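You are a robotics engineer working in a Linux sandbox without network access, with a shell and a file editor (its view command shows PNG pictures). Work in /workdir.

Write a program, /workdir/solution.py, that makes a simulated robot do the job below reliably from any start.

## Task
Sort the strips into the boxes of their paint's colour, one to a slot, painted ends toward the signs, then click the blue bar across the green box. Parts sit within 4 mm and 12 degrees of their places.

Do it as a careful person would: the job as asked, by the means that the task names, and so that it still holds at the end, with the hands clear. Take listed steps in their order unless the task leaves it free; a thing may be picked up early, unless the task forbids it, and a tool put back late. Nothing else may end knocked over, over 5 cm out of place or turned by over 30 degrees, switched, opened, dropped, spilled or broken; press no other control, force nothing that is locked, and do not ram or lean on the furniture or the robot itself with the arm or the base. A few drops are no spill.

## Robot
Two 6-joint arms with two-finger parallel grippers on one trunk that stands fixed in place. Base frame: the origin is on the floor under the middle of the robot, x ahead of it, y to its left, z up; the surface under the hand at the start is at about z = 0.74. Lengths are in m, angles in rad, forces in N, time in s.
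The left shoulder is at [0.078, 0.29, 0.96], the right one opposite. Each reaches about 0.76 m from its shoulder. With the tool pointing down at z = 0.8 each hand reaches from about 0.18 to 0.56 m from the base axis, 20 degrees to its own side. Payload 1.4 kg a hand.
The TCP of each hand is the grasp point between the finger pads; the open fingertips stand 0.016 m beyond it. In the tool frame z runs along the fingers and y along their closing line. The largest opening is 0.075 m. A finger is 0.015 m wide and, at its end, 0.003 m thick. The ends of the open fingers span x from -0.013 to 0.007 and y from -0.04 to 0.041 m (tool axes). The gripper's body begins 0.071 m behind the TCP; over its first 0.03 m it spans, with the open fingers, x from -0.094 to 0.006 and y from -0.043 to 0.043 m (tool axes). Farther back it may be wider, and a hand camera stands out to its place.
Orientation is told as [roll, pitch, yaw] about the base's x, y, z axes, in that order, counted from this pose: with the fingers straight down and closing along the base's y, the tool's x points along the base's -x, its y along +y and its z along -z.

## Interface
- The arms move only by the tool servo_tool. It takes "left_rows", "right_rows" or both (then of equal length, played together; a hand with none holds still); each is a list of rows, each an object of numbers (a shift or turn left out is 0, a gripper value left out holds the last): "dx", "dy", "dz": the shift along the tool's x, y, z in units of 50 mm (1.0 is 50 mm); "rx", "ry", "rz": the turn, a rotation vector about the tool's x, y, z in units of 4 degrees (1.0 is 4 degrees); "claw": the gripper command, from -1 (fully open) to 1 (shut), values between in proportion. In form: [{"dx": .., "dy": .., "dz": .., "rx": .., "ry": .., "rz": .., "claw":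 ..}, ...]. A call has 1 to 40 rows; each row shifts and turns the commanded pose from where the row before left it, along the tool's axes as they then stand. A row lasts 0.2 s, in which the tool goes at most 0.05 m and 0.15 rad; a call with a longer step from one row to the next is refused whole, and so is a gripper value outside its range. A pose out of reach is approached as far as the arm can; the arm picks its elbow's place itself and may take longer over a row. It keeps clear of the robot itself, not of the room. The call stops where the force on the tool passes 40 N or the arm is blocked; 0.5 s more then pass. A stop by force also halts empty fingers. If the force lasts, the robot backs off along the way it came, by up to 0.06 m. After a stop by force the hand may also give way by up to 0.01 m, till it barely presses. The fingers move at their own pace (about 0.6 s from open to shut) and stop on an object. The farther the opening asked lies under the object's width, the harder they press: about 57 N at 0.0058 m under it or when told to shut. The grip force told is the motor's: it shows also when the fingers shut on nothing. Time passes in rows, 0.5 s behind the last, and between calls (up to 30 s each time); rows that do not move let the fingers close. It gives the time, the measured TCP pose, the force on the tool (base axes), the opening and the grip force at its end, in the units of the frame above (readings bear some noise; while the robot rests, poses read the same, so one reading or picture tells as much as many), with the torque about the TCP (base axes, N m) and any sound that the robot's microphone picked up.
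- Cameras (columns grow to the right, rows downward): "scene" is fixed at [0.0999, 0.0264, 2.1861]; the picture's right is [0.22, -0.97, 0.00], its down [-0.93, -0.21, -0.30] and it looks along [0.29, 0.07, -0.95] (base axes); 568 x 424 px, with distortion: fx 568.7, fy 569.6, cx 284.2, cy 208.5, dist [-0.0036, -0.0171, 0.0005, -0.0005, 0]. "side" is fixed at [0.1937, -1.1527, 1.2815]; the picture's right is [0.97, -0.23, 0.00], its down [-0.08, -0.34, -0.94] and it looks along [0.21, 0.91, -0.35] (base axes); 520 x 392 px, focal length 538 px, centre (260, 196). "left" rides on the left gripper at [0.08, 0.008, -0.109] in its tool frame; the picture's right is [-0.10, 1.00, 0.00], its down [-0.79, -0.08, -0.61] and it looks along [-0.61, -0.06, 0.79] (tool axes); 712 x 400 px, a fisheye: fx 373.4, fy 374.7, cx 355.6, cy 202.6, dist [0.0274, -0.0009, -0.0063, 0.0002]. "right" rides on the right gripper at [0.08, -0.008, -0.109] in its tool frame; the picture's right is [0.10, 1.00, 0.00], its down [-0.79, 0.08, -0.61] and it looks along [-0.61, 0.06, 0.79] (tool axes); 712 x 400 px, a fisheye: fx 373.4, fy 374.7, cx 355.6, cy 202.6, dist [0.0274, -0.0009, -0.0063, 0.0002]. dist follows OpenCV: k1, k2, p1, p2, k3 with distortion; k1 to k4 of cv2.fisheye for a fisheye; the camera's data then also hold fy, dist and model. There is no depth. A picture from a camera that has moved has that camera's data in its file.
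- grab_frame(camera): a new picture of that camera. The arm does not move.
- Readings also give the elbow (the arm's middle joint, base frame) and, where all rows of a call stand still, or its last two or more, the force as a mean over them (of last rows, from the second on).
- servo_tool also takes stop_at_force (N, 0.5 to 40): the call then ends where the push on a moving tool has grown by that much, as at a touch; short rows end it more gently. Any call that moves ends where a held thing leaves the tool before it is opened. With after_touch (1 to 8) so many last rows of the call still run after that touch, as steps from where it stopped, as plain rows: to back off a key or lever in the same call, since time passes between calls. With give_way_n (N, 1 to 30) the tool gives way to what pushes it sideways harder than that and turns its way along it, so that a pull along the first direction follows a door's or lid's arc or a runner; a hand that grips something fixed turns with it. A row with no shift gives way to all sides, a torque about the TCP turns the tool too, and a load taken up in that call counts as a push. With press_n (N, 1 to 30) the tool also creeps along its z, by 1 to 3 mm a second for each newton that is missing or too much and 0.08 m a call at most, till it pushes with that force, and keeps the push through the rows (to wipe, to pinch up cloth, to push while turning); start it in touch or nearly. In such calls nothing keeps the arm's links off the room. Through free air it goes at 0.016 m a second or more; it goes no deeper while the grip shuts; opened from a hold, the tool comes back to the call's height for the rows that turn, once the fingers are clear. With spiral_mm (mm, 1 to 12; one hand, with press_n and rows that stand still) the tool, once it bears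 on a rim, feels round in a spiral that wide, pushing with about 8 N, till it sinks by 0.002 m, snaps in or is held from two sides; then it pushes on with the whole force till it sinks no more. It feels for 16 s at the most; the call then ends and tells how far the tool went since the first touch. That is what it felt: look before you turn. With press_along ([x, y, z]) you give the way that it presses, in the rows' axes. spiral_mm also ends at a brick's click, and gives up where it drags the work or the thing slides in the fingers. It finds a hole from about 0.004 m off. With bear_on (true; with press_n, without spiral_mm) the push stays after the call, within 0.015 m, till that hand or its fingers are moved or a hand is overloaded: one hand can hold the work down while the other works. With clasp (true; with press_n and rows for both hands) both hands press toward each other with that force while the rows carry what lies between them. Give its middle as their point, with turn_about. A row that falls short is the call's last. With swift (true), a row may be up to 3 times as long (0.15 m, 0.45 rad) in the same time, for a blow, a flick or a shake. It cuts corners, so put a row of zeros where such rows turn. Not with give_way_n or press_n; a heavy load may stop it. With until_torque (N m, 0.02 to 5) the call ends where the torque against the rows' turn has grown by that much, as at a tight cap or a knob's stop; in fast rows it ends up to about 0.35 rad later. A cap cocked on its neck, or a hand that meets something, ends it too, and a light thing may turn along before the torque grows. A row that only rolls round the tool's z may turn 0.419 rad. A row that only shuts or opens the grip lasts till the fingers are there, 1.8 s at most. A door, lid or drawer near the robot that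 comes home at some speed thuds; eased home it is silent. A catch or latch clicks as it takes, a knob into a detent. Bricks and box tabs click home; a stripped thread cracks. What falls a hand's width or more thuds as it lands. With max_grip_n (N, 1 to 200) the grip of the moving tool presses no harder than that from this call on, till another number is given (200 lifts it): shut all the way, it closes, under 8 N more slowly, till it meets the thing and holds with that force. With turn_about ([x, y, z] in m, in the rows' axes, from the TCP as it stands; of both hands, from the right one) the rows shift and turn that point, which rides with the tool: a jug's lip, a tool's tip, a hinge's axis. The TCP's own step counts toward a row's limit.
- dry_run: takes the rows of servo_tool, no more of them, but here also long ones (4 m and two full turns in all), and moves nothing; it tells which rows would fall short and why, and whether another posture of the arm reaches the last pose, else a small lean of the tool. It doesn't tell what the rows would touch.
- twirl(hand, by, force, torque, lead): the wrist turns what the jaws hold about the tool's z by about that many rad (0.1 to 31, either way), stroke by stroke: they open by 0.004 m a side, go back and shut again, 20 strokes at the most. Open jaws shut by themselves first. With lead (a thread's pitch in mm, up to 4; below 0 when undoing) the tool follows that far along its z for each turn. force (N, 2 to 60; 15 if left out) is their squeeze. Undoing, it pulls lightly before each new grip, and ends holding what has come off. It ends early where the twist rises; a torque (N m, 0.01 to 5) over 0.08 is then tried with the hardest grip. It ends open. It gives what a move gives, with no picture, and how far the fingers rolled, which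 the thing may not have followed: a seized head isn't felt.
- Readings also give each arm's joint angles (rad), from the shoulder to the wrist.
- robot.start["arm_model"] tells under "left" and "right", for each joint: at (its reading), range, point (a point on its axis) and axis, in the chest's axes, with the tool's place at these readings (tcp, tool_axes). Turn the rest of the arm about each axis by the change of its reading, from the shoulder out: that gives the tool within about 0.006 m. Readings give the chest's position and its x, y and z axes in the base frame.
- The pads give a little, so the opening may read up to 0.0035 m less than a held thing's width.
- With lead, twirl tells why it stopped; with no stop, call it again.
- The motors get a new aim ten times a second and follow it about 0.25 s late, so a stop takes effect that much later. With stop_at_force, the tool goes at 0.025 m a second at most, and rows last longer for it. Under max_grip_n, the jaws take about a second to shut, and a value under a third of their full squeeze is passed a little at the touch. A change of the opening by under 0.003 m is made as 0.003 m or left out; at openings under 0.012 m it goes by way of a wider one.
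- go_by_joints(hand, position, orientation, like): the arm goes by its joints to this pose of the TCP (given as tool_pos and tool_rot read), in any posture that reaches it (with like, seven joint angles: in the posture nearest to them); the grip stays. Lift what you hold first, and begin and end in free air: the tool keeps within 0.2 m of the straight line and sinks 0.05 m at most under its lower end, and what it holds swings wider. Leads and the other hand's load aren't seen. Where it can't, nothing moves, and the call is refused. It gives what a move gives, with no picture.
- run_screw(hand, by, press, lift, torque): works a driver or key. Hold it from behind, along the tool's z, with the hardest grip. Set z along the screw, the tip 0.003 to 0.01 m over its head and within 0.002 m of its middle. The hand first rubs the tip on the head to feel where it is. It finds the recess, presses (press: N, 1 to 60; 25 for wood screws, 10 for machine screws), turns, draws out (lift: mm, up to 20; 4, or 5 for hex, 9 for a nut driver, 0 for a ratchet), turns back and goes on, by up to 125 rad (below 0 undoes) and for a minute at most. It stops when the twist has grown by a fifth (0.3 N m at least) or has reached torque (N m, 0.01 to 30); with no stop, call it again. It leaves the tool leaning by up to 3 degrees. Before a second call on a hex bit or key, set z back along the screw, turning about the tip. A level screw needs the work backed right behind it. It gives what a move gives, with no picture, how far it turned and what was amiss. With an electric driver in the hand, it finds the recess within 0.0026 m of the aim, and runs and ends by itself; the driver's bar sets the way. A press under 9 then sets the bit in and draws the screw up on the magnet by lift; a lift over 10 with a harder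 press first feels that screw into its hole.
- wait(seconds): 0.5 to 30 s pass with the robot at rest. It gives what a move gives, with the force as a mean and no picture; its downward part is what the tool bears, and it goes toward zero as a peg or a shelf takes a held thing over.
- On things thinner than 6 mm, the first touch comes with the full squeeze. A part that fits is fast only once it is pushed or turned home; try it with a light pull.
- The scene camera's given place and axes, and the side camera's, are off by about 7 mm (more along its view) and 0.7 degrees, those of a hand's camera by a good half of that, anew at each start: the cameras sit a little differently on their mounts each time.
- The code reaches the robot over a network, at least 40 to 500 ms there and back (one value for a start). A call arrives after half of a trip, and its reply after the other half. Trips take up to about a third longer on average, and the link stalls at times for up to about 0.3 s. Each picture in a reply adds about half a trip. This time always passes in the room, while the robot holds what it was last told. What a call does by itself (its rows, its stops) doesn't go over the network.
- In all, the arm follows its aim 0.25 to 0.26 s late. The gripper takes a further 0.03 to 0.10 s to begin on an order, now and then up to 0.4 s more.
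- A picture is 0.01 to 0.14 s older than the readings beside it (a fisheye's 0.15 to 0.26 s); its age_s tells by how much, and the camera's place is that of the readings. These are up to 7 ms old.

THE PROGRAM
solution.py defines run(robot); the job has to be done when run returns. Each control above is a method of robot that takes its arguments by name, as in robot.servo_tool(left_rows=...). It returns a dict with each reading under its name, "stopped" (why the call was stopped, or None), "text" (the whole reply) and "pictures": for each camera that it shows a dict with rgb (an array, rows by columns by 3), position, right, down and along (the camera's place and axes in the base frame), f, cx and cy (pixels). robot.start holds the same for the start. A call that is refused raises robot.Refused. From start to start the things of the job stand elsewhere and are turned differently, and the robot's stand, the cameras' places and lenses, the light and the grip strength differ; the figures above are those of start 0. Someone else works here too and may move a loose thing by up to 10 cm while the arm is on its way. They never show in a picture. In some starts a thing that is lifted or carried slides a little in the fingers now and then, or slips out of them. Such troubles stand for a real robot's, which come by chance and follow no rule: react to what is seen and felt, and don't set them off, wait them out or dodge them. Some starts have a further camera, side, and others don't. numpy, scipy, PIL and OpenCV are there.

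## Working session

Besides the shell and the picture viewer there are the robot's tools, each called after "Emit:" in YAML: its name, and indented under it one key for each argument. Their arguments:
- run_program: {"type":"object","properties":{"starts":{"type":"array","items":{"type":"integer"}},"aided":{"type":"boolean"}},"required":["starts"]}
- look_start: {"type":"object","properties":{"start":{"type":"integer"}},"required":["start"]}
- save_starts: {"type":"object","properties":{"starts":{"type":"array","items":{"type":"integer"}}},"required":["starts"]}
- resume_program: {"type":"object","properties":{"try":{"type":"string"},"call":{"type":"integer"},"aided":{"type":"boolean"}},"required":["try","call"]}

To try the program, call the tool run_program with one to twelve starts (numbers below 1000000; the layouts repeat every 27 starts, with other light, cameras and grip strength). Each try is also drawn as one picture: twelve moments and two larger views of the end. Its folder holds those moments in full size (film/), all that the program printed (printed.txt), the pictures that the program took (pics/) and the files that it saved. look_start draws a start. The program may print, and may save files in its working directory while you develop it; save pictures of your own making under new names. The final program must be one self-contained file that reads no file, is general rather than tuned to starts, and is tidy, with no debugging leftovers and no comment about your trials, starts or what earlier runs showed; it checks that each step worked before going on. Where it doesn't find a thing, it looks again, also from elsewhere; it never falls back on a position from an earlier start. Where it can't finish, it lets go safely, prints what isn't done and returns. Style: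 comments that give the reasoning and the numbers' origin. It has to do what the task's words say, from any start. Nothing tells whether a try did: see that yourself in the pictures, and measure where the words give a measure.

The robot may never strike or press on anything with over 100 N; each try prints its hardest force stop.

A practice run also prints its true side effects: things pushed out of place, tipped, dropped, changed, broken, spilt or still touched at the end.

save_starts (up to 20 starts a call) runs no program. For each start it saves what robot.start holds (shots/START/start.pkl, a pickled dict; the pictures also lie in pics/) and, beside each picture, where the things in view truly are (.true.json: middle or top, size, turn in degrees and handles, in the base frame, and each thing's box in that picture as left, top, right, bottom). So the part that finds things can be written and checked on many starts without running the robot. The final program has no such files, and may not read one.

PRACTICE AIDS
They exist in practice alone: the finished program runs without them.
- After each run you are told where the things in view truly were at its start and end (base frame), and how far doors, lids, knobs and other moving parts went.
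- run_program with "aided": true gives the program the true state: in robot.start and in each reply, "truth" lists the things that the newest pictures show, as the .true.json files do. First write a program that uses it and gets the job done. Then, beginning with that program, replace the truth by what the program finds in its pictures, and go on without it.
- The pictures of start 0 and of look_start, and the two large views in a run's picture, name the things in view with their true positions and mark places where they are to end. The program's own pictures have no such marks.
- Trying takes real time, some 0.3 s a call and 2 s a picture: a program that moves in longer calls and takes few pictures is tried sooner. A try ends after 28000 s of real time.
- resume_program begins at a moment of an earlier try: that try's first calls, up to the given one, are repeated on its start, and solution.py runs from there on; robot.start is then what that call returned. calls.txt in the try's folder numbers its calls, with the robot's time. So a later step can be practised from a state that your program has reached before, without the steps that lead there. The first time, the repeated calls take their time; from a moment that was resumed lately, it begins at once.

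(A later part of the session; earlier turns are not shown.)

```bash
cd /workdir; cat src/a_geo.py src/b_vision.py
```

```text
"""Sort the strips into their boxes, then click the blue bar across the green box.

The arm's readings are off by millimetres and degrees, and a slot leaves 2 mm of play.  So every
fine move is steered by the hand's own camera: the edges of a known shape (fingers, rack, boxes,
strip, bar) are fitted to the picture, which gives that thing's pose relative to the fingers.

Poses are 4 x 4 matrices in metres.  Shapes are given in millimetres, as measured in hand-camera
pictures.  A strip's and the bar's x runs along them, z is up.
"""
from itertools import product

import cv2
import numpy as np
from scipy.ndimage import gaussian_filter1d
from scipy.optimize import least_squares
from scipy.spatial.transform import Rotation

MM = 0.001
DEG = np.pi / 180
TABLE = 0.74


# ---------------------------------------------------------------------------------- geometry

def pose(rotation=np.eye(3), position=(0, 0, 0)):
    result = np.eye(4)
    result[:3, :3], result[:3, 3] = rotation, position
    return result


def shift(x=0.0, y=0.0, z=0.0):
    return pose(position=(x, y, z))


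def turn(roll=0.0, pitch=0.0, yaw=0.0):
    return pose(Rotation.from_euler("xyz", [roll, pitch, yaw]).as_matrix())


def inverse(frame):
    return pose(frame[:3, :3].T, -frame[:3, :3].T @ frame[:3, 3])


def carry(frame, points):
    return np.asarray(points) @ frame[:3, :3].T + frame[:3, 3]


def from_step(step):
    """A pose from six numbers: a shift and a rotation vector."""
    return pose(Rotation.from_rotvec(step[3:]).as_matrix(), step[:3])


def to_step(frame):
    return np.r_[frame[:3, 3], Rotation.from_matrix(frame[:3, :3]).as_rotvec()]


def heading(frame):
    return np.arctan2(frame[1, 0], frame[0, 0])


def wrapped(angle):
    return (angle + np.pi) % (2 * np.pi) - np.pi


def between(start, end, length, angle):
    """Poses on the straight way from start (left out) to end, in steps of at most this size."""
    step = to_step(inverse(start) @ end)
    count = int(max(np.linalg.norm(step[:3]) / length, np.linalg.norm(step[3:]) / angle)) + 1
    return [start @ from_step(step * (i + 1) / count) for i in range(count)]


# ---------------------------------------------------------------------------------- kinematics

DOWN = pose(np.diag([-1.0, 1.0, -1.0]))  # the tool with its fingers straight down
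# Link lengths and joint ranges from robot.start["arm_model"].  The joints are counted here as:
# swing, shoulder, elbow (0 is straight), wrist pitch, wrist side and wrist roll.
SHOULDER = np.array([0.06, 0.30, 0.96])
SHOULDER_OUT, UPPER_ARM, FOREARM, WRIST = 0.020, 0.264, 0.2523, 0.0737
WRIST_TO_TCP = np.array([0.0434, 0.0, 0.1665])
# The ranges are cut by 0.04 rad, and the elbow stays bent by 0.2 rad, which costs 3 mm of reach.
LOWEST = np.array([-2.5, -1.49, 0.20, -1.25, -1.49, -2.02])
HIGHEST = np.array([2.5, 2.02, 2.77, 1.73, 1.49, 2.02])


def joints_for(tool, side):
    """The joint angles for a tool pose, and the reach to spare (negative if out of reach)."""
    along = tool[:3, 2]
    wrist = carry(tool, -WRIST_TO_TCP) - SHOULDER * [1, side, 1]
    swing = np.arctan2(wrist[1], wrist[0])
    outward = np.array([np.cos(swing), np.sin(swing), 0])
    across = np.array([-outward[1], outward[0], 0])
    pitch = np.arctan2(-along @ outward, -along[2])
    out = wrist @ outward + WRIST * np.sin(pitch) - SHOULDER_OUT
    up = wrist[2] + WRIST * np.cos(pitch)
    span = np.hypot(out, up)
    elbow = np.arccos(np.clip((span ** 2 - UPPER_ARM ** 2 - FOREARM ** 2)
                              / (2 * UPPER_ARM * FOREARM), -1, 1))
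    shoulder = np.arctan2(out, up) - np.arctan2(FOREARM * np.sin(elbow),
                                                UPPER_ARM + FOREARM * np.cos(elbow))
    ahead = np.cross(along, across)
    roll = np.arctan2(-ahead @ tool[:3, 1], -ahead @ tool[:3, 0])
    angles = [swing, shoulder, elbow, np.pi + pitch - shoulder - elbow,
              np.arcsin(np.clip(along @ across, -1, 1)), roll]
    return np.array(angles), UPPER_ARM + FOREARM - span


def tool_for(angles, side):
    swing, shoulder, elbow, wrist, lean, roll = angles
    pitch = shoulder + elbow + wrist - np.pi
    links = np.array([UPPER_ARM, FOREARM, -WRIST])
    slopes = [shoulder, shoulder + elbow, pitch]
    return (shift(*SHOULDER * [1, side, 1]) @ turn(yaw=swing)
            @ shift(SHOULDER_OUT + links @ np.sin(slopes), 0, links @ np.cos(slopes))
            @ turn(lean, pitch) @ turn(yaw=roll) @ DOWN @ shift(*WRIST_TO_TCP))


def tilted(tilt, roll=0.0):
    """The tool with its fingers leaning ahead by tilt, and rolled about the line ahead."""
    return turn(roll=roll) @ turn(pitch=-tilt) @ DOWN


# ---------------------------------------------------------------------------------- pictures

class View:
    """A picture, its lens and the camera's pose."""

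    def __init__(self, picture, camera=None):
        self.rgb = picture["rgb"]
        self.image = cv2.GaussianBlur(self.rgb.astype(np.float32), (0, 0), 0.5)
        self.focal = np.array([picture["f"], picture.get("fy", picture["f"])])
        self.centre = np.array([picture["cx"], picture["cy"]])
        self.dist = np.array(picture.get("dist", [0.0] * 5))
        self.fisheye = picture.get("model") == "fisheye"
        if camera is None:
            axes = np.array([picture["right"], picture["down"], picture["along"]]).T
            camera = pose(Rotation.from_matrix(axes).as_matrix(), picture["position"])
        self.camera = camera
        self.blind = np.zeros(self.rgb.shape[:2], bool)  # where the hand itself is in the way

    def project(self, points):
        """Pixels of points in the camera's frame, by OpenCV's lens models."""
        flat, depth, k = points[..., :2], points[..., 2:], self.dist
        if self.fisheye:
            radius = np.linalg.norm(flat, axis=-1, keepdims=True) + 1e-12
            angle = np.arctan2(radius, depth)
            flat = flat / radius * angle * np.polyval([*k[::-1], 1], angle ** 2)
        else:
            flat = flat / np.maximum(depth, 1e-3)
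            square = np.minimum((flat ** 2).sum(-1, keepdims=True), 1.5)
            flat = flat * np.polyval([k[4], k[1], k[0], 1], square)
        return flat * self.focal + self.centre

    def pixels(self, frame, points):
        return self.project(carry(inverse(self.camera) @ frame, points))

    def shows(self, frame, points):
        """Which of the points lie in the picture and not behind the hand."""
        pixels = np.round(self.pixels(frame, points)).astype(int)
        limit = np.array(self.blind.shape[::-1]) - 4
        inside = ((pixels > 3) & (pixels < limit)).all(-1)
        ahead = carry(inverse(self.camera) @ frame, points)[..., 2] > 0.02
        pixels = np.clip(pixels, 0, limit)
        return inside & ahead & ~self.blind[pixels[..., 1], pixels[..., 0]]

    def colours(self):
        """Masks of the job's colours, after taking out the colour cast that the greys show."""
        image = self.image
        top = image.max(2)
        grey = (top - image.min(2) < 0.25 * top) & (top > 30) & (top < 200)
        cast = np.median(image[grey], 0) if grey.any() else np.ones(3)
        balanced = (image * cast.mean() / cast / 255).astype(np.float32)
        hue, rich, light = cv2.split(cv2.cvtColor(balanced, cv2.COLOR_RGB2HSV))
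        hue = (hue + 60) % 360 - 60
        return {name: ((hue > h0) & (hue < h1) & (rich > r0) & (rich <= r1) & (light > 0.07))
                .astype(np.float32) for name, (h0, h1, r0, r1) in HUES.items()}


# Hue (degrees) and saturation of each material, with room for the cameras' differences.
HUES = {"yellow": (38, 68, 0.55, 1), "green": (95, 165, 0.30, 1), "red": (-20, 9, 0.55, 1),
        "brown": (2, 32, 0.22, 0.65), "blue": (205, 245, 0.42, 1)}


def sample(image, pixels):
    """The image's values at a two-dimensional array of pixels."""
    pixels = pixels.astype(np.float32)
    return cv2.remap(image, pixels[..., 0], pixels[..., 1], cv2.INTER_LINEAR)


class Shape:
    """Sample points along a thing's straight edges, and the blocks that can hide them."""

    def __init__(self):
        # A row holds a point, the edge's direction, the side that is lighter, and a weight.
        self.rows = np.zeros((0, 10))
        self.blocks = np.zeros((0, 2, 3))

    def edge(self, start, end, lighter=(0, 0, 0), weight=1.0, spacing=4.0):
        start, way = np.array(start, float), np.subtract(end, start)
        length = np.linalg.norm(way)
        count = max(1, round(length / spacing))
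        parts = 0.5 + ((np.arange(count) + 0.5) / count - 0.5) * max(0.5, 1 - 1.6 / length)
        rest = np.tile([*way / length, *lighter, weight], (count, 1))
        self.rows = np.r_[self.rows, np.c_[(start + parts[:, None] * way) * MM, rest]]

    def face(self, x0, x1, y0, y1, z, sides="xXyY", lighter=1, **style):
        """Edges of a level face, which is lit from above; lighter=-1 if it is a hole in one."""
        for side, start, end, inward in (("x", (x0, y0, z), (x0, y1, z), (lighter, 0, 0)),
                                         ("X", (x1, y0, z), (x1, y1, z), (-lighter, 0, 0)),
                                         ("y", (x0, y0, z), (x1, y0, z), (0, lighter, 0)),
                                         ("Y", (x0, y1, z), (x1, y1, z), (0, -lighter, 0))):
            if side in sides:
                self.edge(start, end, inward, **style)

    def block(self, x0, x1, y0, y1, z0, z1):
        # Shrunk a little, so that it doesn't hide its own edges.
        corners = np.array([[x0, y0, z0], [x1, y1, z1]]) + [[0.3], [-0.3]]
        self.blocks = np.r_[self.blocks, corners[None] * MM]

    def seen(self, view, frame):
        """The rows that the view can show with the thing at this pose."""
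        rows = self.rows[view.shows(frame, self.rows[:, :3])]
        points = rows[:, None, :3]
        sight = (inverse(frame) @ view.camera)[:3, 3] - points + 1e-9
        low, high = (self.blocks[:, 0] - points) / sight, (self.blocks[:, 1] - points) / sight
        enter, leave = np.minimum(low, high).max(2), np.maximum(low, high).min(2)
        return rows[~((enter < leave) & (leave > 0) & (enter < 1)).any(1)]


class Crossings:
    """The picture's edge strength on short lines across each visible sample point of a shape."""

    def __init__(self, view, shape, frame, reach):
        rows = shape.seen(view, frame)
        if len(rows) < 8:  # too little in view: a weightless stand-in keeps the sums defined
            rows = shape.rows[:8] * np.r_[np.ones(9), 0]
        self.view, self.points, self.weight = view, rows[:, :3], rows[:, 9]
        self.pixels = view.pixels(frame, self.points)
        along = view.pixels(frame, self.points + 1e-4 * rows[:, 3:6]) - self.pixels
        along /= np.linalg.norm(along, axis=1, keepdims=True) + 1e-12
        self.normal = along[:, ::-1] * [-1, 1]
        lighter = np.sign(self.across(frame, self.points + 1e-4 * rows[:, 6:9]))
        steps = np.arange(-reach - 1, reach + 1.01, 0.5)
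        line = self.pixels[:, None] + steps[:, None] * self.normal[:, None]
        colour = sum(sample(view.image, line + k * along[:, None]) for k in (-1.2, 0, 1.2)) / 3
        light, white = colour.max(2), colour.min(2)
        slope = np.linalg.norm(colour[:, 4:] - colour[:, :-4], axis=2) / 2
        # Bare metal counts as lighter than paint if it is clearly whiter.
        wrong_way = (((light[:, 4:] - light[:, :-4]) * lighter[:, None] < 0)
                     & ((white[:, 4:] - white[:, :-4]) * lighter[:, None] < 12))
        self.steps = steps[2:-2]
        self.slope = np.where(wrong_way, 0.25, 1) * slope / (light.mean(1, keepdims=True) + 30)
        middle = self.slope[:, 1:-1]
        is_peak = (middle >= self.slope[:, :-2]) & (middle > self.slope[:, 2:])
        self.peaks = np.pad(middle * is_peak, ((0, 0), (1, 1)))

    def across(self, frame, points):
        return ((self.view.pixels(frame, points) - self.pixels) * self.normal).sum(1)

    def gains(self, frame):
        """How far each point moves across its edge for a small step of the thing."""
        now = self.across(frame, self.points)
        gain = np.stack([(self.across(frame, self.points + 1e-5 * axis) - now) / 1e-5
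                         for axis in np.eye(3)], 1)
        return np.c_[gain, np.cross(self.points, gain)]

    def nearest(self):
        """For each point the offset of the best edge near it, and how much to trust that."""
        nearness = np.exp(-(self.steps / self.steps[-1]) ** 2)
        k = np.argmax(np.sqrt(self.peaks) * nearness, 1).clip(1, len(self.steps) - 2)
        i = np.arange(len(k))
        before, at, after = (self.slope[i, k + j] for j in (-1, 0, 1))
        fraction = np.clip((before - after) / np.minimum(before - 2 * at + after, -1e-9), -1, 1)
        return self.steps[k] + fraction / 4, self.weight * clearness(self.peaks[i, k])

    def share(self, within=1.0):
        """The share of the points that have an edge within so many pixels."""
        offset, trust = self.nearest()
        return trust[abs(offset) < within].sum() / (self.weight.sum() + 1e-9)


def clearness(slope):
    """0 for the slope that grain gives, 1 for a plain edge."""
    return np.clip((slope - 0.015) / 0.05, 0, 1)


def spread(position, angle):
    """Six doubts from one or three in mm and one or three in degrees."""
    return np.r_[np.ones(3) * position * MM, np.ones(3) * angle * DEG]


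def fit(view, shape, guess, doubt):
    """The thing's pose near a guess, and the share of its edges that are found there.

    doubt holds how far the guess may be off, along and about the thing's axes.  Many poses within
    it climb toward the picture's edges; the best one is then refined by least squares.
    """
    reach = 30
    cut = Crossings(view, shape, guess, reach)
    gains, stiffness = cut.gains(guess), np.diag(1 / doubt ** 2)
    pull = gains @ np.linalg.inv(gains.T * cut.weight @ gains + stiffness)
    steps = np.random.default_rng(0).normal(size=(150, 6)) * doubt
    steps[0] = 0

    def at(table):
        columns = np.round(2 * (steps @ gains.T + reach)).astype(int).clip(0, 4 * reach)
        return table[np.arange(len(gains)), columns] * cut.weight

    for blur in (3, 2, 1.2):
        smeared = gaussian_filter1d(clearness(cut.peaks), 2 * blur, axis=1, mode="constant")
        merit = np.log(5 * blur * smeared + 0.25)
        uphill = np.gradient(merit, 0.5, axis=1) * blur ** 2
        for _ in range(8):
            steps = steps + 2 * at(uphill) @ pull
    best = np.argmax(at(merit).sum(1) - ((steps / doubt) ** 2).sum(1) / 2)
    return refine(view, shape, guess @ from_step(steps[best]), guess, doubt)


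def refine(view, shape, frame, guess, doubt, reaches=(5, 3, 2, 2)):
    stiffness = np.diag(0.3 / doubt ** 2)  # an edge is good to about half a pixel
    for reach in reaches:
        cut = Crossings(view, shape, frame, reach)
        offset, trust = cut.nearest()
        for _ in range(3):
            miss, gains = cut.across(frame, cut.points) - offset, cut.gains(frame)
            weighted = gains.T * trust / (1 + (4 * miss / reach) ** 2)
            strain = stiffness @ to_step(inverse(guess) @ frame)
            frame = frame @ from_step(-np.linalg.solve(weighted @ gains + stiffness,
                                                       weighted @ miss + strain))
    return frame, Crossings(view, shape, frame, 2).share()


def search(view, shape, guess):
    """As fit, for a guess that is centimetres and degrees off: sweeps the shape over 100 pixels."""
    image = cv2.GaussianBlur(view.image, (0, 0), 1.4)
    dx, dy = cv2.Sobel(image, -1, 1, 0) / 8, cv2.Sobel(image, -1, 0, 1) / 8
    edges = np.stack([np.linalg.norm(dx * np.cos(a) + dy * np.sin(a), axis=2)
                      for a in np.arange(8) * np.pi / 8]) / (image.max(2) + 30)
    edges = np.minimum(edges, 0.06)
    edges -= 0.7 * edges.mean(0)
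    cut = Crossings(view, shape, guess, 1)
    points, normal = carry(inverse(view.camera) @ guess, cut.points[::3]), cut.normal[::3]
    way = np.round(np.arctan2(normal[:, 1], normal[:, 0]) * 8 / np.pi).astype(int) % 8
    sweep = np.mgrid[-50:51:2.5, -50:51:2.5].reshape(2, -1).T / view.focal[0]
    found = []
    for twist in (-0.06, -0.03, 0, 0.03, 0.06):
        turns = Rotation.from_rotvec(np.c_[sweep, np.full(len(sweep), twist)]).as_matrix()
        pixels = view.project(points @ turns.transpose(0, 2, 1)).round().astype(int)
        pixels = pixels.clip(0, np.array(view.blind.shape[::-1]) - 1)
        best = np.argmax(edges[way, pixels[..., 1], pixels[..., 0]] @ cut.weight[::3])
        turned = view.camera @ pose(turns[best]) @ inverse(view.camera) @ guess
        found.append(fit(view, shape, turned, spread(7, 1.5)))
    return best_in_row(view, shape, best_of(found), (-2, -1, 1, 2))


def best_of(results):
    return max(results, key=lambda result: result[1])


def best_in_row(view, shape, result, slots=(-1, 1)):
    """Combs repeat with every slot, so a fit has to beat its neighbours."""
    return best_of([result] + [fit(view, shape, result[0] @ shift(y=count * PITCH * MM),
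                                   spread(3, 1)) for count in slots])


def spot(view, patches, height, yaws, area):
    """Find a level pattern of coloured patches: its pose, good to a centimetre, and its score.

    A patch is (colour, half length, y from, y to); the 20 mm around it count against it.
    """
    cell = 3 * MM
    x, y = np.mgrid[area[0]:area[1]:cell, area[2]:area[3]:cell]
    ground = np.stack([x, y, np.full_like(x, TABLE + height * MM)], -1)
    pixels, shown = view.pixels(np.eye(4), ground), view.shows(np.eye(4), ground)
    colours = view.colours()
    maps = [sample(colours[patch[0]], pixels) * shown for patch in patches]
    size = max(np.hypot(length, max(-y0, y1)) for _, length, y0, y1 in patches) // 3 + 10
    u, v = np.mgrid[-size:size + 1, -size:size + 1] * 3
    best = (None, -np.inf)
    for yaw in yaws:
        along, aside = u * np.cos(yaw) + v * np.sin(yaw), v * np.cos(yaw) - u * np.sin(yaw)
        score = 0
        for ground_map, (_, length, y0, y1) in zip(maps, patches):
            outside = np.maximum.reduce([abs(along) - length, y0 - aside, aside - y1]) / 3
            patch, around = np.clip(0.5 - outside, 0, 1), np.clip(7 - outside, 0, 1)
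            kernel = (2 * patch - around) / patch.sum() / len(patches)
            score = score + cv2.filter2D(ground_map, -1, kernel, borderType=cv2.BORDER_CONSTANT)
        peak = np.unravel_index(np.argmax(score), score.shape)
        if score[peak] > best[1]:
            best = (shift(x[peak], y[peak], TABLE) @ turn(yaw=yaw), score[peak])
    return best
```

```bash
cd /workdir; cat src/c_shapes.py src/d_arm.py
```

```text
# ---------------------------------------------------------------------------------- the things

HALF_STRIP, STRIP_HEIGHT, BORDER = 86, 12, 41  # the paint begins at the border
PITCH, COMB = 22, 56  # from slot to slot, and from the middle to each of the two combs
RACK_SLOTS = (3.5 - np.arange(8)) * PITCH
RACK_SEAT = 26  # height of a strip's middle in a rack
BOXES = {"yellow": (163, 4), "green": (0, 8), "red": (-163, 4)}  # y of the middle, slots
BOX_SLOTS = {colour: y + ((count - 1) / 2 - np.arange(count)) * PITCH
             for colour, (y, count) in BOXES.items()}
BOX_FOOT = 5.5  # the boxes' frame lies this far above the table, in their mounting plate
BOX_SEAT, RIM, NOTCH, SIGN = 21, 35, 27.3, 60
BOX_PATCHES = [(colour, 90, y - 11 * count - 10, y + 11 * count + 10)
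               for colour, (y, count) in BOXES.items()]
RACK_PATCHES = [("brown", 80, -90, 90)]
BAR_PATCHES = [("blue", 101, -10, 10)]

# Corners of the finger at +y, counted from its inner face: the tip's edge, the inner face's back
# and front edges, the outer outline, and points that close its shadow in the picture.
FINGER = np.array([[5.6, 0, 16.5], [6.0, 2.1, 16.6], [-6.1, -0.4, 12.7], [-42.6, 1.6, -29.6],
                   [7.0, -0.3, 9.0], [7.8, 3.4, -57.9], [7.2, 3.0, 13.2], [7.4, 7.5, -12.7],
                   [7.6, 25.0, -55.0], [7.8, 24.8, -64.1], [7, 25, -90], [7, 0, -90],
                   [-50, 0, -60], [-2, 0, 17]])


def finger_corners(opening):
    return [(FINGER + [0, opening / MM / 2, 0]) * [1, side, 1] for side in (1, -1)]


def finger_shape(opening):
    shape = Shape()
    for corner in finger_corners(opening):
        for start, end, weight, spacing in ((0, 1, 3, 0.5), (2, 3, 1, 2), (4, 5, 0.3, 2),
                                            (6, 7, 1, 1), (7, 8, 1, 1), (8, 9, 0.5, 1)):
            shape.edge(corner[start], corner[end], weight=weight, spacing=spacing)
    return shape


def finger_shadow(view, tool, opening):
    """The pixels that the fingers and the gripper's rail cover."""
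    mask = np.zeros(view.blind.shape, np.uint8)
    for corners in finger_corners(opening):
        pixels = view.pixels(tool, corners * MM).round().astype(np.int32)
        for part in ([0, 1, 2, 3, 4, 5, 6, 7, 13], [3, 5, 7, 8, 9, 10, 11, 12]):
            cv2.fillConvexPoly(mask, cv2.convexHull(pixels[part]), 1)
    mask[int(view.pixels(tool, [7 * MM, 0, -60 * MM])[1]):] = 1
    return cv2.dilate(mask, np.ones((7, 7))) > 0


def add_combs(shape, slots, y0, y1, foot, top, mouth):
    for x in (-COMB, COMB):
        shape.block(x - 4, x + 4, y0, y1, 0, top - 4)
        shape.edge((x - 4, y0, foot), (x - 4, y1, foot), (-1, 0, 0), weight=0.4)
        for start, end in zip(np.r_[slots + mouth, y0], np.r_[y1, slots - mouth]):
            shape.face(x - 4, x + 4, start, end, top, "xX")
            shape.face(x - 4, x + 4, start, end, top, "yY", spacing=3)


def add_strip(shape, y, z):
    """A strip on edge.  Only its top shows well: the sides mirror what is around them."""
    top = z + STRIP_HEIGHT / 2
    shape.face(-HALF_STRIP, HALF_STRIP, y - 1.1, y + 1.1, top, "yY")
    shape.block(-HALF_STRIP, HALF_STRIP, y - 1.1, y + 1.1, top - STRIP_HEIGHT, top)


def strip_shape(ends=False):
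    """One strip; if asked, with its ends and the border of its paint, which lies toward +x."""
    shape = Shape()
    add_strip(shape, 0, 0)
    if ends:
        shape.face(-HALF_STRIP, HALF_STRIP, -1.1, 1.1, 6, "xX", weight=3, spacing=0.5)
        shape.edge((BORDER, -1.1, 6), (BORDER, 1.1, 6), weight=3, spacing=0.5)
    return shape


def near_end(view, strip):
    """How far along the strip its bare end shows from where it should, and how plainly.

    The end face mirrors its surroundings, but the top is always whiter than it.  The face's lower
    edge lies 7 mm away in the picture, outside the range that is searched.
    """
    offsets = np.arange(-4.5, 4.5, 0.1)
    points = np.stack(np.broadcast_arrays(offsets - HALF_STRIP, [[-0.4], [0], [0.4]], 6), -1)
    white = sample(view.image, view.pixels(strip, points * MM)).mean(0).min(1)
    rise = gaussian_filter1d(np.log(white + 30), 3, order=1) * 10
    return offsets[np.argmax(rise)] * MM, rise.max()


def rack_shape(filled):
    shape = Shape()
    shape.face(-94.7, 60, -92.2, 92.2, 8.6, "xyY", lighter=0)
    add_combs(shape, RACK_SLOTS, -91, 91, 8.6, 29.3, 3.45)
    for y in filled:
        add_strip(shape, y, RACK_SEAT)
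    return shape


def boxes_shape(filled=()):
    shape = Shape()
    inner, outer = 88, 90.4
    for colour, (y, count) in BOXES.items():
        near, far = 11 * count + 7, 11 * count + 10.2
        shape.face(-outer, outer, y - far, y + far, RIM, "xX")
        shape.face(-inner, inner, y - near, y + near, RIM, "xX", lighter=-1)
        walls = [(-inner, inner, RIM)]
        if colour == "green":
            walls = [(-inner, -12, RIM), (-10.5, 10.5, NOTCH), (12, inner, RIM)]
        for x0, x1, top in walls:
            for y0, y1 in ((y - far, y - near), (y + near, y + far)):
                shape.face(x0, x1, y0, y1, top, "yY")
                shape.block(x0, x1, y0, y1, 0, top)
        for x0, x1, top in ((-outer, -inner, RIM), (inner, outer, RIM), (-outer, outer, 4.4)):
            shape.block(x0, x1, y - far, y + far, 0, top)
        shape.face(-outer, outer, y - far, y + far, 2, lighter=0, weight=0.5)
        shape.face(-inner, inner, y - near, y + near, 4.4, weight=0.3)
        add_combs(shape, BOX_SLOTS[colour], y - near, y + near, 4.4, 24, 3.15)
        sign = [(outer, y + side * 42.25, z) for side, z in ((1, RIM), (1, SIGN), (-1, SIGN),
                                                             (-1, RIM))]
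        for start, end in zip(sign, sign[1:]):
            shape.edge(start, end, weight=0.3)
        shape.block(outer, outer + 2, y - 42.25, y + 42.25, RIM, SIGN)
    shape.face(-104, 104, -220.8, 220.8, 2, weight=0.5)
    for y in filled:
        add_strip(shape, y, BOX_SEAT)
    return shape


# ---------------------------------------------------------------------------------- the arms

# In rad, to either side: how far a link trails its motor's reading (the gears' play), and how far
# the aim has to lead before the link follows (that play and the friction's dead band).
PLAY = np.array([2.4, 1.4, 0.9, 1.1, 1.3, 0.7]) / 1000
LEAD = PLAY + np.array([1.2, 4.5, 4.0, 8.0, 8.5, 8.5]) / 1000
WIDE_OPEN = 75 * MM


class Trouble(Exception):
    """A step did not work out."""


class Arm:
    """One arm and its camera.  Poses given to it and by it are true ones, not readings."""

    def __init__(self, robot, name):
        self.robot, self.name = robot, name
        self.side = 1 if name == "left" else -1
        self.offsets = np.zeros(6)  # true joint angles less the read ones
        self.droop = np.zeros(6)  # how far the joints rest short of their aim, friction apart
        self.lead = np.zeros(6)
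        self.angles = np.zeros(6)
        self.read(robot.start)
        self.aim = self.reading
        self.mount = inverse(self.reading) @ View(robot.start["pictures"][name]).camera
        self.held = None  # the pose of what it holds, in the tool's frame

    def read(self, reply):
        self.reply = reply
        self.reading = (shift(*reply[self.name + "_tool_pos"])
                        @ turn(*reply[self.name + "_tool_rot"]) @ DOWN)
        motors = joints_for(self.reading, self.side)[0]
        self.angles = np.clip(self.angles, motors - PLAY, motors + PLAY)
        self.opening = reply[self.name + "_opening"]
        self.force = np.array(reply[self.name + "_force"])

    @property
    def tool(self):
        return tool_for(self.angles + self.offsets, self.side)

    def angles_for(self, tool):
        return joints_for(tool, self.side)[0] - self.offsets

    def ease(self, tool):
        """How far the pose lies within the joints' ranges, in rad; 1 mm of reach counts 0.01."""
        angles, spare = joints_for(tool, self.side)
        angles = angles - self.offsets
        return min(10 * (spare - 8 * MM), *(angles - LOWEST), *(HIGHEST - angles))

    def look(self):
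        picture = self.robot.grab_frame(camera=self.name)["pictures"][self.name]
        view = View(picture, self.tool @ self.mount)
        view.blind = finger_shadow(view, self.tool, self.opening)
        return view

    def play(self, aims, opening=None, **options):
        """Send a run of joint aims.  Returns False if the robot cut it short."""
        rows, last = [], self.aim
        for angles in aims:
            # Kept within the ranges, so that the robot's aim stays the one reckoned here.
            aim = tool_for(np.clip(angles, LOWEST, HIGHEST), self.side)
            for goal in between(last, aim, 0.048, 0.14):
                step = to_step(inverse(last) @ goal) / np.repeat([0.05, 4 * DEG], 3)
                rows.append(dict(zip(("dx", "dy", "dz", "rx", "ry", "rz"), step.tolist())))
                last = goal
        if opening is not None:
            rows[0]["claw"] = float(1 - 2 * opening / WIDE_OPEN)
        self.aim = last
        for first in range(0, len(rows), 40):
            reply = self.robot.servo_tool(**{self.name + "_rows": rows[first:first + 40]},
                                          **options)
            self.read(reply)
            if reply["stopped"] or "out of reach" in reply["text"]:
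                self.aim, self.lead, self.droop = self.reading, np.zeros(6), np.zeros(6)
                return False
        return True

    def move(self, *tools, speed=0.2, opening=None, rest=2, free=True, **options):
        """Go straight to each pose in turn (speed in m/s), with the aim leading by the friction."""
        aims, tool, angles = [], self.tool, self.angles
        for goal in tools:
            for step in between(tool, goal, speed / 5, min(0.12, 0.8 * speed)):
                wanted = np.clip(self.angles_for(step), LOWEST, HIGHEST)
                self.lead = np.clip(self.lead + 4 * (wanted - angles), -LEAD, LEAD)
                angles = wanted
                aims.append(angles + self.lead + self.droop)
            aims.append(aims[-1])  # the arm follows 0.25 s late: let it reach the corner
            tool = goal
        done = self.play(aims[:-1] + aims[-1:] * rest, opening, **options)
        if done and free and rest:
            self.droop = np.clip(self.droop + 0.35 * (angles - self.angles), -0.03, 0.03)
        return done

    def travel(self, goal, *further, **options):
        """A long way, high up.  It leads through the joints' halfway pose, so that the wrist turns
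        the way round that its range allows."""
        halfway = tool_for((self.angles + self.angles_for(goal)) / 2 + self.offsets, self.side)
        halfway[2, 3] = max(self.tool[2, 3], goal[2, 3])
        return self.move(halfway, goal, *further, **options)

    def press(self, force, depth=14 * MM):
        """Go down in small steps until something pushes back so hard.  Says whether it did."""
        start = self.tool
        for down in np.arange(2 * MM, depth, 1.5 * MM):
            self.move(shift(z=-down) @ start, speed=0.02, rest=1, free=False)
            note('press', down * 1000, (self.tool[2, 3] - start[2, 3]) * 1000, self.force)
            if self.force[2] > force:
                return True
        return False

    def relax(self):
        """Stop pushing: aim at where the arm is."""
        self.lead = np.zeros(6)
        self.play([self.angles + self.droop] * 2)

    def grip(self, opening):
        rows = 4 if abs(opening - self.opening) > 20 * MM else 2
        self.play([joints_for(self.aim, self.side)[0]] * rows, opening)

    def miss(self, goal, points, frame=np.eye(4)):
        """How far points of the tool lie from where they would at goal, along the frame's axes."""
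        return (carry(self.tool, points) - carry(goal, points)) @ frame[:3, :3]

    def settle(self, goal, points, within, frame=np.eye(4)):
        """Move until the points are this near their goals.  Stick and slip take a few tries."""
        for _ in range(6):
            if (abs(self.miss(goal, points, frame)) <= within).all():
                break
            self.move(goal, speed=0.04, rest=1)
```

```bash
cd /workdir; cat src/e_job.py
```

```text
# ---------------------------------------------------------------------------------- the job

GRIP_BACK = 32 * MM  # a strip is held this far before its middle, so its near end is in view
GRIP_OPENING = 14 * MM  # the neighbours stand 21 mm away, a finger is up to 7 mm thick there
CARRY = TABLE + 85 * MM  # height of a carried thing's middle: it clears the signs by 10 mm
LEAST_TILT = 20 * DEG  # from here on the camera sees both combs
GOOD_FIT = 0.55  # a right fit finds 0.8 of the edges or more, a wrong one under 0.45
HALF_TURN = turn(yaw=np.pi)
TIP = FINGER[0] * MM
COMBS = np.array([[-COMB, 0, 0], [COMB, 0, 0]]) * MM


class Moved(Trouble):
    """A thing is not where it was last seen."""


class Slid(Trouble):
    """What the hand holds no longer lies in it as it was taken."""


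class Dropped(Trouble):
    """The hand is empty."""


def strip_grip(tilt):
    """The tool in a strip's frame: the fingertips' lowest corner is 1 mm above its lower edge."""
    return shift(-GRIP_BACK, 0, -5 * MM) @ tilted(tilt) @ shift(*-TIP)


def raised(frame, height):
    return shift(z=height) @ frame


def distance_to(frame, half_x, half_y, points):
    """How far points lie, seen from above, from a rectangle about the frame's origin."""
    outside = abs(carry(inverse(frame), points)[..., :2]) - [half_x, half_y]
    return np.linalg.norm(np.maximum(outside, 0), axis=-1)


class Job:
    def __init__(self, robot):
        self.robot = robot
        self.arms = [Arm(robot, "left"), Arm(robot, "right")]
        self.boxes = {}  # the boxes' pose as each arm last saw it
        self.rack = {}  # the pose of each arm's rack
        self.waiting = {}  # for each arm: y of the slot -> (colour, painted end points ahead)
        self.placed = {}  # y of the slot -> colour
        self.working = None

    # ------------------------------------------------------------------------------ survey

    def park(self, arm):
        arm.travel(shift(0.25, 0.46 * arm.side, 0.98) @ tilted(0), opening=WIDE_OPEN, rest=1)

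    def use(self, arm):
        """One arm works at a time, the other waits at its side."""
        if self.working not in (None, arm):
            self.park(self.working)
        self.working = arm

    def viewpoint(self, arm, frame, back, aside, height, yaw=0.0):
        """A pose in reach that looks at a thing from about this place in its frame."""
        for nearer in np.arange(0, 0.3, 0.01):
            tool = frame @ shift(0, aside, height) @ turn(yaw=yaw) @ shift(-back - nearer)
            for tilt in (20, 25, 30, 35):
                if arm.ease(tool @ tilted(tilt * DEG)) > 0.12:
                    return tool @ tilted(tilt * DEG)
        raise Trouble("no viewpoint in reach")

    def calibrate_mount(self, arm, view):
        view.blind[:] = False
        fingers, share = fit(view, finger_shape(arm.opening), arm.tool, spread(4, 0.4))
        note('mount', arm.name, share, to_step(inverse(arm.tool) @ fingers) * 1000)
        if share < 0.7:
            return False
        arm.mount = inverse(fingers) @ view.camera
        view.camera = arm.tool @ arm.mount
        view.blind = finger_shadow(view, arm.tool, arm.opening)
        return True

    def survey(self):
        for arm in self.arms:
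            self.park(arm)
        scene = View(self.robot.grab_frame(camera="scene")["pictures"]["scene"])
        boxes, score = spot(scene, BOX_PATCHES, 25, np.arange(-12, 13, 3) * DEG, (0.2, 0.9, -0.5, 0.5))
        boxes = boxes @ shift(z=BOX_FOOT * MM)
        note('boxes', boxes[:2, 3] * 1000, score)
        sightings = []
        for arm in self.arms[::-1]:
            self.use(arm)
            area = (0.2, 0.8, *sorted([boxes[1, 3] + 0.2 * arm.side, 0.8 * arm.side]))
            rack, score = spot(scene, RACK_PATCHES, 15, np.arange(-45, 45, 3) * DEG, area)
            rack = rack @ shift(15 * MM)
            note('rack', rack[:2, 3] * 1000, heading(rack) / DEG, score)
            seen = boxes
            for back, aside, height, yaw in ((0.07, 0.02, 0.11, -0.5), (0.06, 0.15, 0.09, 0.0)):
                arm.move(self.viewpoint(arm, boxes, back, aside * arm.side, height, yaw * arm.side))
                view = arm.look()
                if seen is boxes and not self.calibrate_mount(arm, view):
                    raise Trouble("the fingers are not seen clearly")
                seen, share = search(view, boxes_shape(), seen)
                note('boxes seen', share)
                sightings.append((arm, arm.angles, inverse(arm.tool) @ seen, True))
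            paint = 0
            for aside in (-0.022, 0.022):
                arm.move(self.viewpoint(arm, rack, 0.05, aside, 0.10))
                view = arm.look()
                rack, share = search(view, rack_shape(RACK_SLOTS), rack)
                note('rack seen', share)
                sightings.append((arm, arm.angles, inverse(arm.tool) @ rack, False))
                paint = paint + self.paint_seen(view, rack)
            self.waiting[arm] = {y: (list(BOXES)[np.argmax(votes) // 2], np.argmax(votes) % 2 == 0)
                                 for y, votes in zip(RACK_SLOTS, paint)}
            note(''.join(c[0].upper() if a else c[0] for c, a in self.waiting[arm].values()), np.sort(paint.reshape(8, 6))[:, -2:].T.ravel())
        self.calibrate_joints(sightings, boxes)

    def paint_seen(self, view, rack):
        """For each slot, colour and end (far, near): how many points of that paint show."""
        colours = view.colours()
        points = np.array([[[(end * x, y, RACK_SEAT + 6) for x in range(48, 82, 3)]
                            for end in (1, -1)] for y in RACK_SLOTS]).reshape(16, -1, 3) * MM
        pixels, shown = view.pixels(rack, points), view.shows(rack, points)
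        return np.stack([(sample(colours[colour], pixels) * shown).sum(1).reshape(8, 2)
                         for colour in BOXES], 1)

    def calibrate_joints(self, sightings, boxes):
        """Find the joint offsets with which the boxes keep one place and all things lie level."""
        def misses(values):
            fixed = boxes @ shift(*values[12:14]) @ turn(yaw=values[14])
            parts = [values[:12] / 0.04, values[12:] / 0.02]
            for arm, angles, relative, is_boxes in sightings:
                offsets = values[:12].reshape(2, 6)[self.arms.index(arm)]
                seen = tool_for(angles + offsets, arm.side) @ relative
                if is_boxes:
                    parts.append(to_step(inverse(fixed) @ seen) / spread(1.5, 0.25))
                else:
                    parts.append([(seen[2, 3] - TABLE) / MM, *seen[:2, 2] / (0.25 * DEG)])
            return np.concatenate(parts)

        result = least_squares(misses, np.zeros(15), loss="soft_l1")
        note('joints', result.x * 1000, np.sqrt(np.mean(result.fun ** 2)))
        for arm, offsets in zip(self.arms, result.x[:12].reshape(2, 6)):
            arm.offsets = offsets
        for arm, angles, relative, is_boxes in sightings:
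            seen = tool_for(angles + arm.offsets, arm.side) @ relative
            (self.boxes if is_boxes else self.rack)[arm] = seen

    # ------------------------------------------------------------------------------ looking

    def see_rack(self, arm, view):
        shape = rack_shape(self.waiting[arm])
        rack, share = best_in_row(view, shape, fit(view, shape, self.rack[arm], spread(4, 0.8)))
        note('rack', share, to_step(inverse(self.rack[arm]) @ rack) * 1000)
        if share < 0.75:
            raise Moved("the rack is not where it was")
        self.rack[arm] = rack
        return rack

    def see_boxes(self, arm, view):
        boxes, share = fit(view, boxes_shape(self.placed), self.boxes[arm], spread(4, 0.8))
        note('boxes', share, to_step(inverse(self.boxes[arm]) @ boxes) * 1000)
        if share < GOOD_FIT:
            raise Trouble("the boxes are not seen")
        self.boxes[arm] = boxes

    def see_held(self, arm, view):
        """Correct the held strip's pose: it twists a little as the pads take it.

        The camera looks along the strip, so it can't tell a slide from a swing between the pads.
        Both move the near end in the picture, though.
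        """
        guess = arm.tool @ arm.held
        strip, share = fit(view, strip_shape(), guess, spread([0.01, 1, 0.01], [0.01, 0.01, 0.8]))
        offset, plainness = near_end(view, strip)
        note('held', share, to_step(inverse(guess) @ strip)[[1, 5]] * 1000, offset * 1000, plainness)
        if share < 0.4 or (abs(offset) > 1.2 * MM and plainness > 0.18):
            raise Slid("the strip has moved in the fingers")
        arm.held = inverse(arm.tool) @ strip

    def check_grip(self, arm):
        """Shut on a strip the fingers read 1 mm, on nothing 0."""
        if arm.opening < 0.5 * MM:
            arm.held = None
            raise Dropped("the hand is empty")

    # ------------------------------------------------------------------------------ strips

    def tilt_for(self, arm, slot):
        for tilt in np.arange(LEAST_TILT, 50 * DEG, 2 * DEG):
            if arm.ease(self.boxes[arm] @ shift(0, slot * MM, (RIM + 12) * MM) @ strip_grip(tilt)) > 0:
                return tilt
        return np.inf

    def reach_for(self, arm, strip, grip, see):
        """Bring the open fingers round a standing strip.  see(view, guess) finds its pose."""
        self.use(arm)
        arm.travel(raised(strip @ grip, CARRY - strip[2, 3]), raised(strip @ grip, 45 * MM),
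                   opening=GRIP_OPENING, rest=0)
        arm.move(raised(strip @ grip, 22 * MM), speed=0.06)
        strip = see(arm.look(), strip)
        for _ in range(4):
            arm.move(strip @ grip, speed=0.05)
            view = arm.look()
            strip = see(view, strip)
            miss = arm.miss(strip @ grip, carry(inverse(grip), COMBS * 0.7), strip)
            note('at strip', miss.ravel() * 1000)
            if (abs(miss) < np.array([3, 1.3, 2]) * MM).all():
                break
        return strip, view

    def take(self, arm, strip, view):
        """Shut the fingers on the strip that this view shows between them, and lift it."""
        offset, plainness = near_end(view, strip)
        note('end', offset * 1000, plainness)
        if plainness > 0.18 and (inverse(strip) @ arm.tool)[0, 3] < 0:
            strip = strip @ shift(offset)
        arm.held = inverse(arm.tool) @ strip
        arm.grip(0)
        self.check_grip(arm)
        arm.move(raised(arm.tool, 15 * MM), speed=0.05, rest=0)
        self.lift(arm)

    def lift(self, arm):
        arm.move(raised(arm.tool, CARRY - (arm.tool @ arm.held)[2, 3]), rest=0)
        self.check_grip(arm)

    def free_place(self, arm, taker, grip, height):
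        """A pose on the bare table before the boxes where arm can put down what it holds, and
        taker can take it with this grip."""
        line = np.linspace([-0.1, 0, 0], [0.1, 0, 0], 9)
        boxes, best = self.boxes[arm], (None, 0)
        for x, y, yaw in product(np.arange(-0.26, -0.13, 0.02), np.arange(-0.3, 0.31, 0.03),
                                 np.arange(0, 360, 15) * DEG):
            place = shift(boxes[0, 3] + x, boxes[1, 3] + y, TABLE + height) @ turn(yaw=yaw)
            points = carry(place, line)
            # The table reaches 0.33 m before the boxes' middle.
            room = min(distance_to(boxes, 0.104, 0.221, points).min(),
                       (points[:, 0] - boxes[0, 3] + 0.34).min(),
                       *(distance_to(rack, 0.095, 0.093, points).min() for rack in self.rack.values()))
            merit = 8 * (room - 0.015)
            for mover, tool in ((arm, place @ inverse(arm.held)), (taker, place @ grip)):
                if merit > best[1]:
                    merit = min(merit, mover.ease(tool), mover.ease(raised(tool, 0.08)))
            if merit > best[1]:
                best = (place, merit)
        if best[0] is None:
            raise Trouble("there is no free place on the table")
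        note('free place', best[0][:2, 3] * 1000, heading(best[0]) / DEG, best[1])
        return best[0]

    def put_down(self, arm, place):
        """Set what the arm holds on the table, and say where it stands."""
        tool = place @ inverse(arm.held)
        arm.travel(raised(tool, CARRY - place[2, 3]), raised(tool, 25 * MM), rest=0)
        arm.move(raised(tool, 3 * MM), speed=0.05, rest=1)
        self.check_grip(arm)
        arm.press(10)  # this also swings a slanting strip flat
        arm.relax()
        stands = arm.tool @ arm.held
        note('stands', to_step(inverse(place) @ stands) * 1000, arm.force)
        # Fingers that are 2 mm away on each side keep a wobbling strip from tipping over.
        arm.grip(6 * MM)
        note('cage', arm.opening * 1000)
        arm.grip(24 * MM)
        arm.held = None
        arm.move(raised(arm.tool, 20 * MM), speed=0.05, rest=0)
        arm.move(raised(arm.tool, 60 * MM), rest=0)
        return shift(*stands[:3, 3]) @ turn(yaw=heading(stands))

    def regrasp(self, arm, taker, grip):
        """Stand the strip on the table and take it anew: this turns it round, passes it to the
        other arm, or mends a grip that has slid."""
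        first = self.put_down(arm, self.free_place(arm, taker, grip, STRIP_HEIGHT / 2 * MM))

        def see(view, guess, doubt=spread([6, 6, 1], [0.1, 1, 2])):
            strip, share = fit(view, strip_shape(ends=True), guess, doubt)
            note('standing', share, to_step(inverse(first) @ strip) * 1000)
            if share < 0.7:
                raise Dropped("the strip does not stand where it was put")
            return strip

        strip, _ = self.reach_for(taker, first, grip, see)
        # Seen from above, a lone strip's height is uncertain.  Fingertips on the table settle it.
        taker.press(4)
        view = taker.look()
        for _ in range(2):
            tip = carry(inverse(strip) @ taker.tool, TIP)
            strip = see(view, strip @ shift(z=tip[2] + STRIP_HEIGHT / 2 * MM),
                        spread([3, 2, 0.05], [0.1, 1, 1]))
        self.take(taker, strip, view)

    def place(self, arm, slot):
        """Put the held strip into a slot.

        The box is only 4 mm longer than the strip.  So the near end, which the camera sees, dips
        in first, well clear of its wall; then the strip draws back to that wall, which leaves the
        same room for the far end.
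        """
        def at(x, height, slope=3.5 * DEG):
            """The tool with the lower corner of the strip's near end at this height."""
            corner = shift(-HALF_STRIP * MM, 0, -STRIP_HEIGHT / 2 * MM)
            return (self.boxes[arm] @ shift((x - HALF_STRIP) * MM, slot * MM, height * MM)
                    @ turn(pitch=-slope) @ inverse(corner) @ inverse(arm.held))

        def look():
            self.check_grip(arm)
            view = arm.look()
            self.see_boxes(arm, view)
            self.see_held(arm, view)

        def miss(*where):
            return arm.miss(at(*where), carry(arm.held, COMBS), self.boxes[arm])

        arm.travel(at(-25, 68), rest=0)
        arm.move(at(-4, RIM + 10), speed=0.07)
        look()
        arm.move(at(2.3, RIM + 4), speed=0.04)
        arm.settle(at(2.3, RIM + 4), carry(arm.held, COMBS), np.array([1.2, 2, 2]) * MM)
        arm.move(at(2.3, RIM - 4), at(-1.5, RIM - 6), speed=0.025, free=False)
        for _ in range(6):
            look()
            off = miss(-1.5, RIM - 6)
            note('steer', off.ravel() * 1000, arm.force)
            if (abs(off[:, 1]) < 1 * MM).all() and off[0, 0] < 1.2 * MM:
                break
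            arm.move(at(-1.5, RIM - 6), speed=0.03, free=arm.force[2] < 3)
        arm.move(at(-1.5, RIM - 14), at(-1, BOX_SEAT - 6.5, 0), speed=0.02, free=False)
        self.check_grip(arm)
        self.see_boxes(arm, arm.look())
        off = miss(-1, BOX_SEAT - 6, 0)
        note('seat', off.ravel() * 1000, arm.force)
        if off[0, 2] > 3 * MM:
            raise Slid("the strip does not go in")
        arm.relax()
        arm.grip(GRIP_OPENING - 2 * MM)
        arm.held = None
        arm.move(raised(arm.tool, 25 * MM), speed=0.05, rest=0)
        arm.move(shift(0, 0.04 * arm.side, 25 * MM) @ arm.tool, speed=0.1)
        view = arm.look()
        self.see_boxes(arm, view)
        seat = self.boxes[arm] @ shift(0, slot * MM, BOX_SEAT * MM)
        note('seated', Crossings(view, strip_shape(), seat, 3).share(1.5))

    def sort_strip(self, arm, rack_slot):
        colour, ahead = self.waiting[arm][rack_slot]
        slot = max((y for y in BOX_SLOTS[colour] if y not in self.placed), key=lambda y: y * arm.side)
        # Passing a strip over is worth 14 degrees of tilt, unless it has to be put down anyway.
        placer = min(self.arms, key=lambda other: self.tilt_for(other, slot)
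                     + (other is not arm) * (14 if ahead else 1) * DEG)
        grip = strip_grip(self.tilt_for(placer, slot))
        direct = ahead and placer is arm
        note('=====', arm.name, colour, ahead, slot, placer.name, self.tilt_for(placer, slot) / DEG)
        facing = np.eye(4) if ahead else HALF_TURN
        in_rack = shift(0, rack_slot * MM, RACK_SEAT * MM) @ facing
        self.take(arm, *self.reach_for(arm, self.rack[arm] @ in_rack,
                                       grip if direct else facing @ strip_grip(LEAST_TILT),
                                       lambda view, _: self.see_rack(arm, view) @ in_rack))
        del self.waiting[arm][rack_slot]
        for _ in range(3):
            if not direct:
                self.regrasp(arm, placer, grip)
            try:
                self.place(placer, slot)
                self.placed[slot] = colour
                return
            except Slid as trouble:
                note('SLID', trouble)
                self.lift(placer)
                arm, direct = placer, False
        raise Trouble("a strip does not go into its slot")

    def sort_strips(self):
        """In the order of the instruction board.  Strips that face the wrong way come last in each
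        rack: they get the inner slots, where the other arm may be the better one."""
        for colour, arm, ahead in product(BOXES, self.arms, (True, False)):
            for slot in [y for y, paint in self.waiting[arm].items() if paint == (colour, ahead)]:
                self.sort_strip(arm, slot)
```

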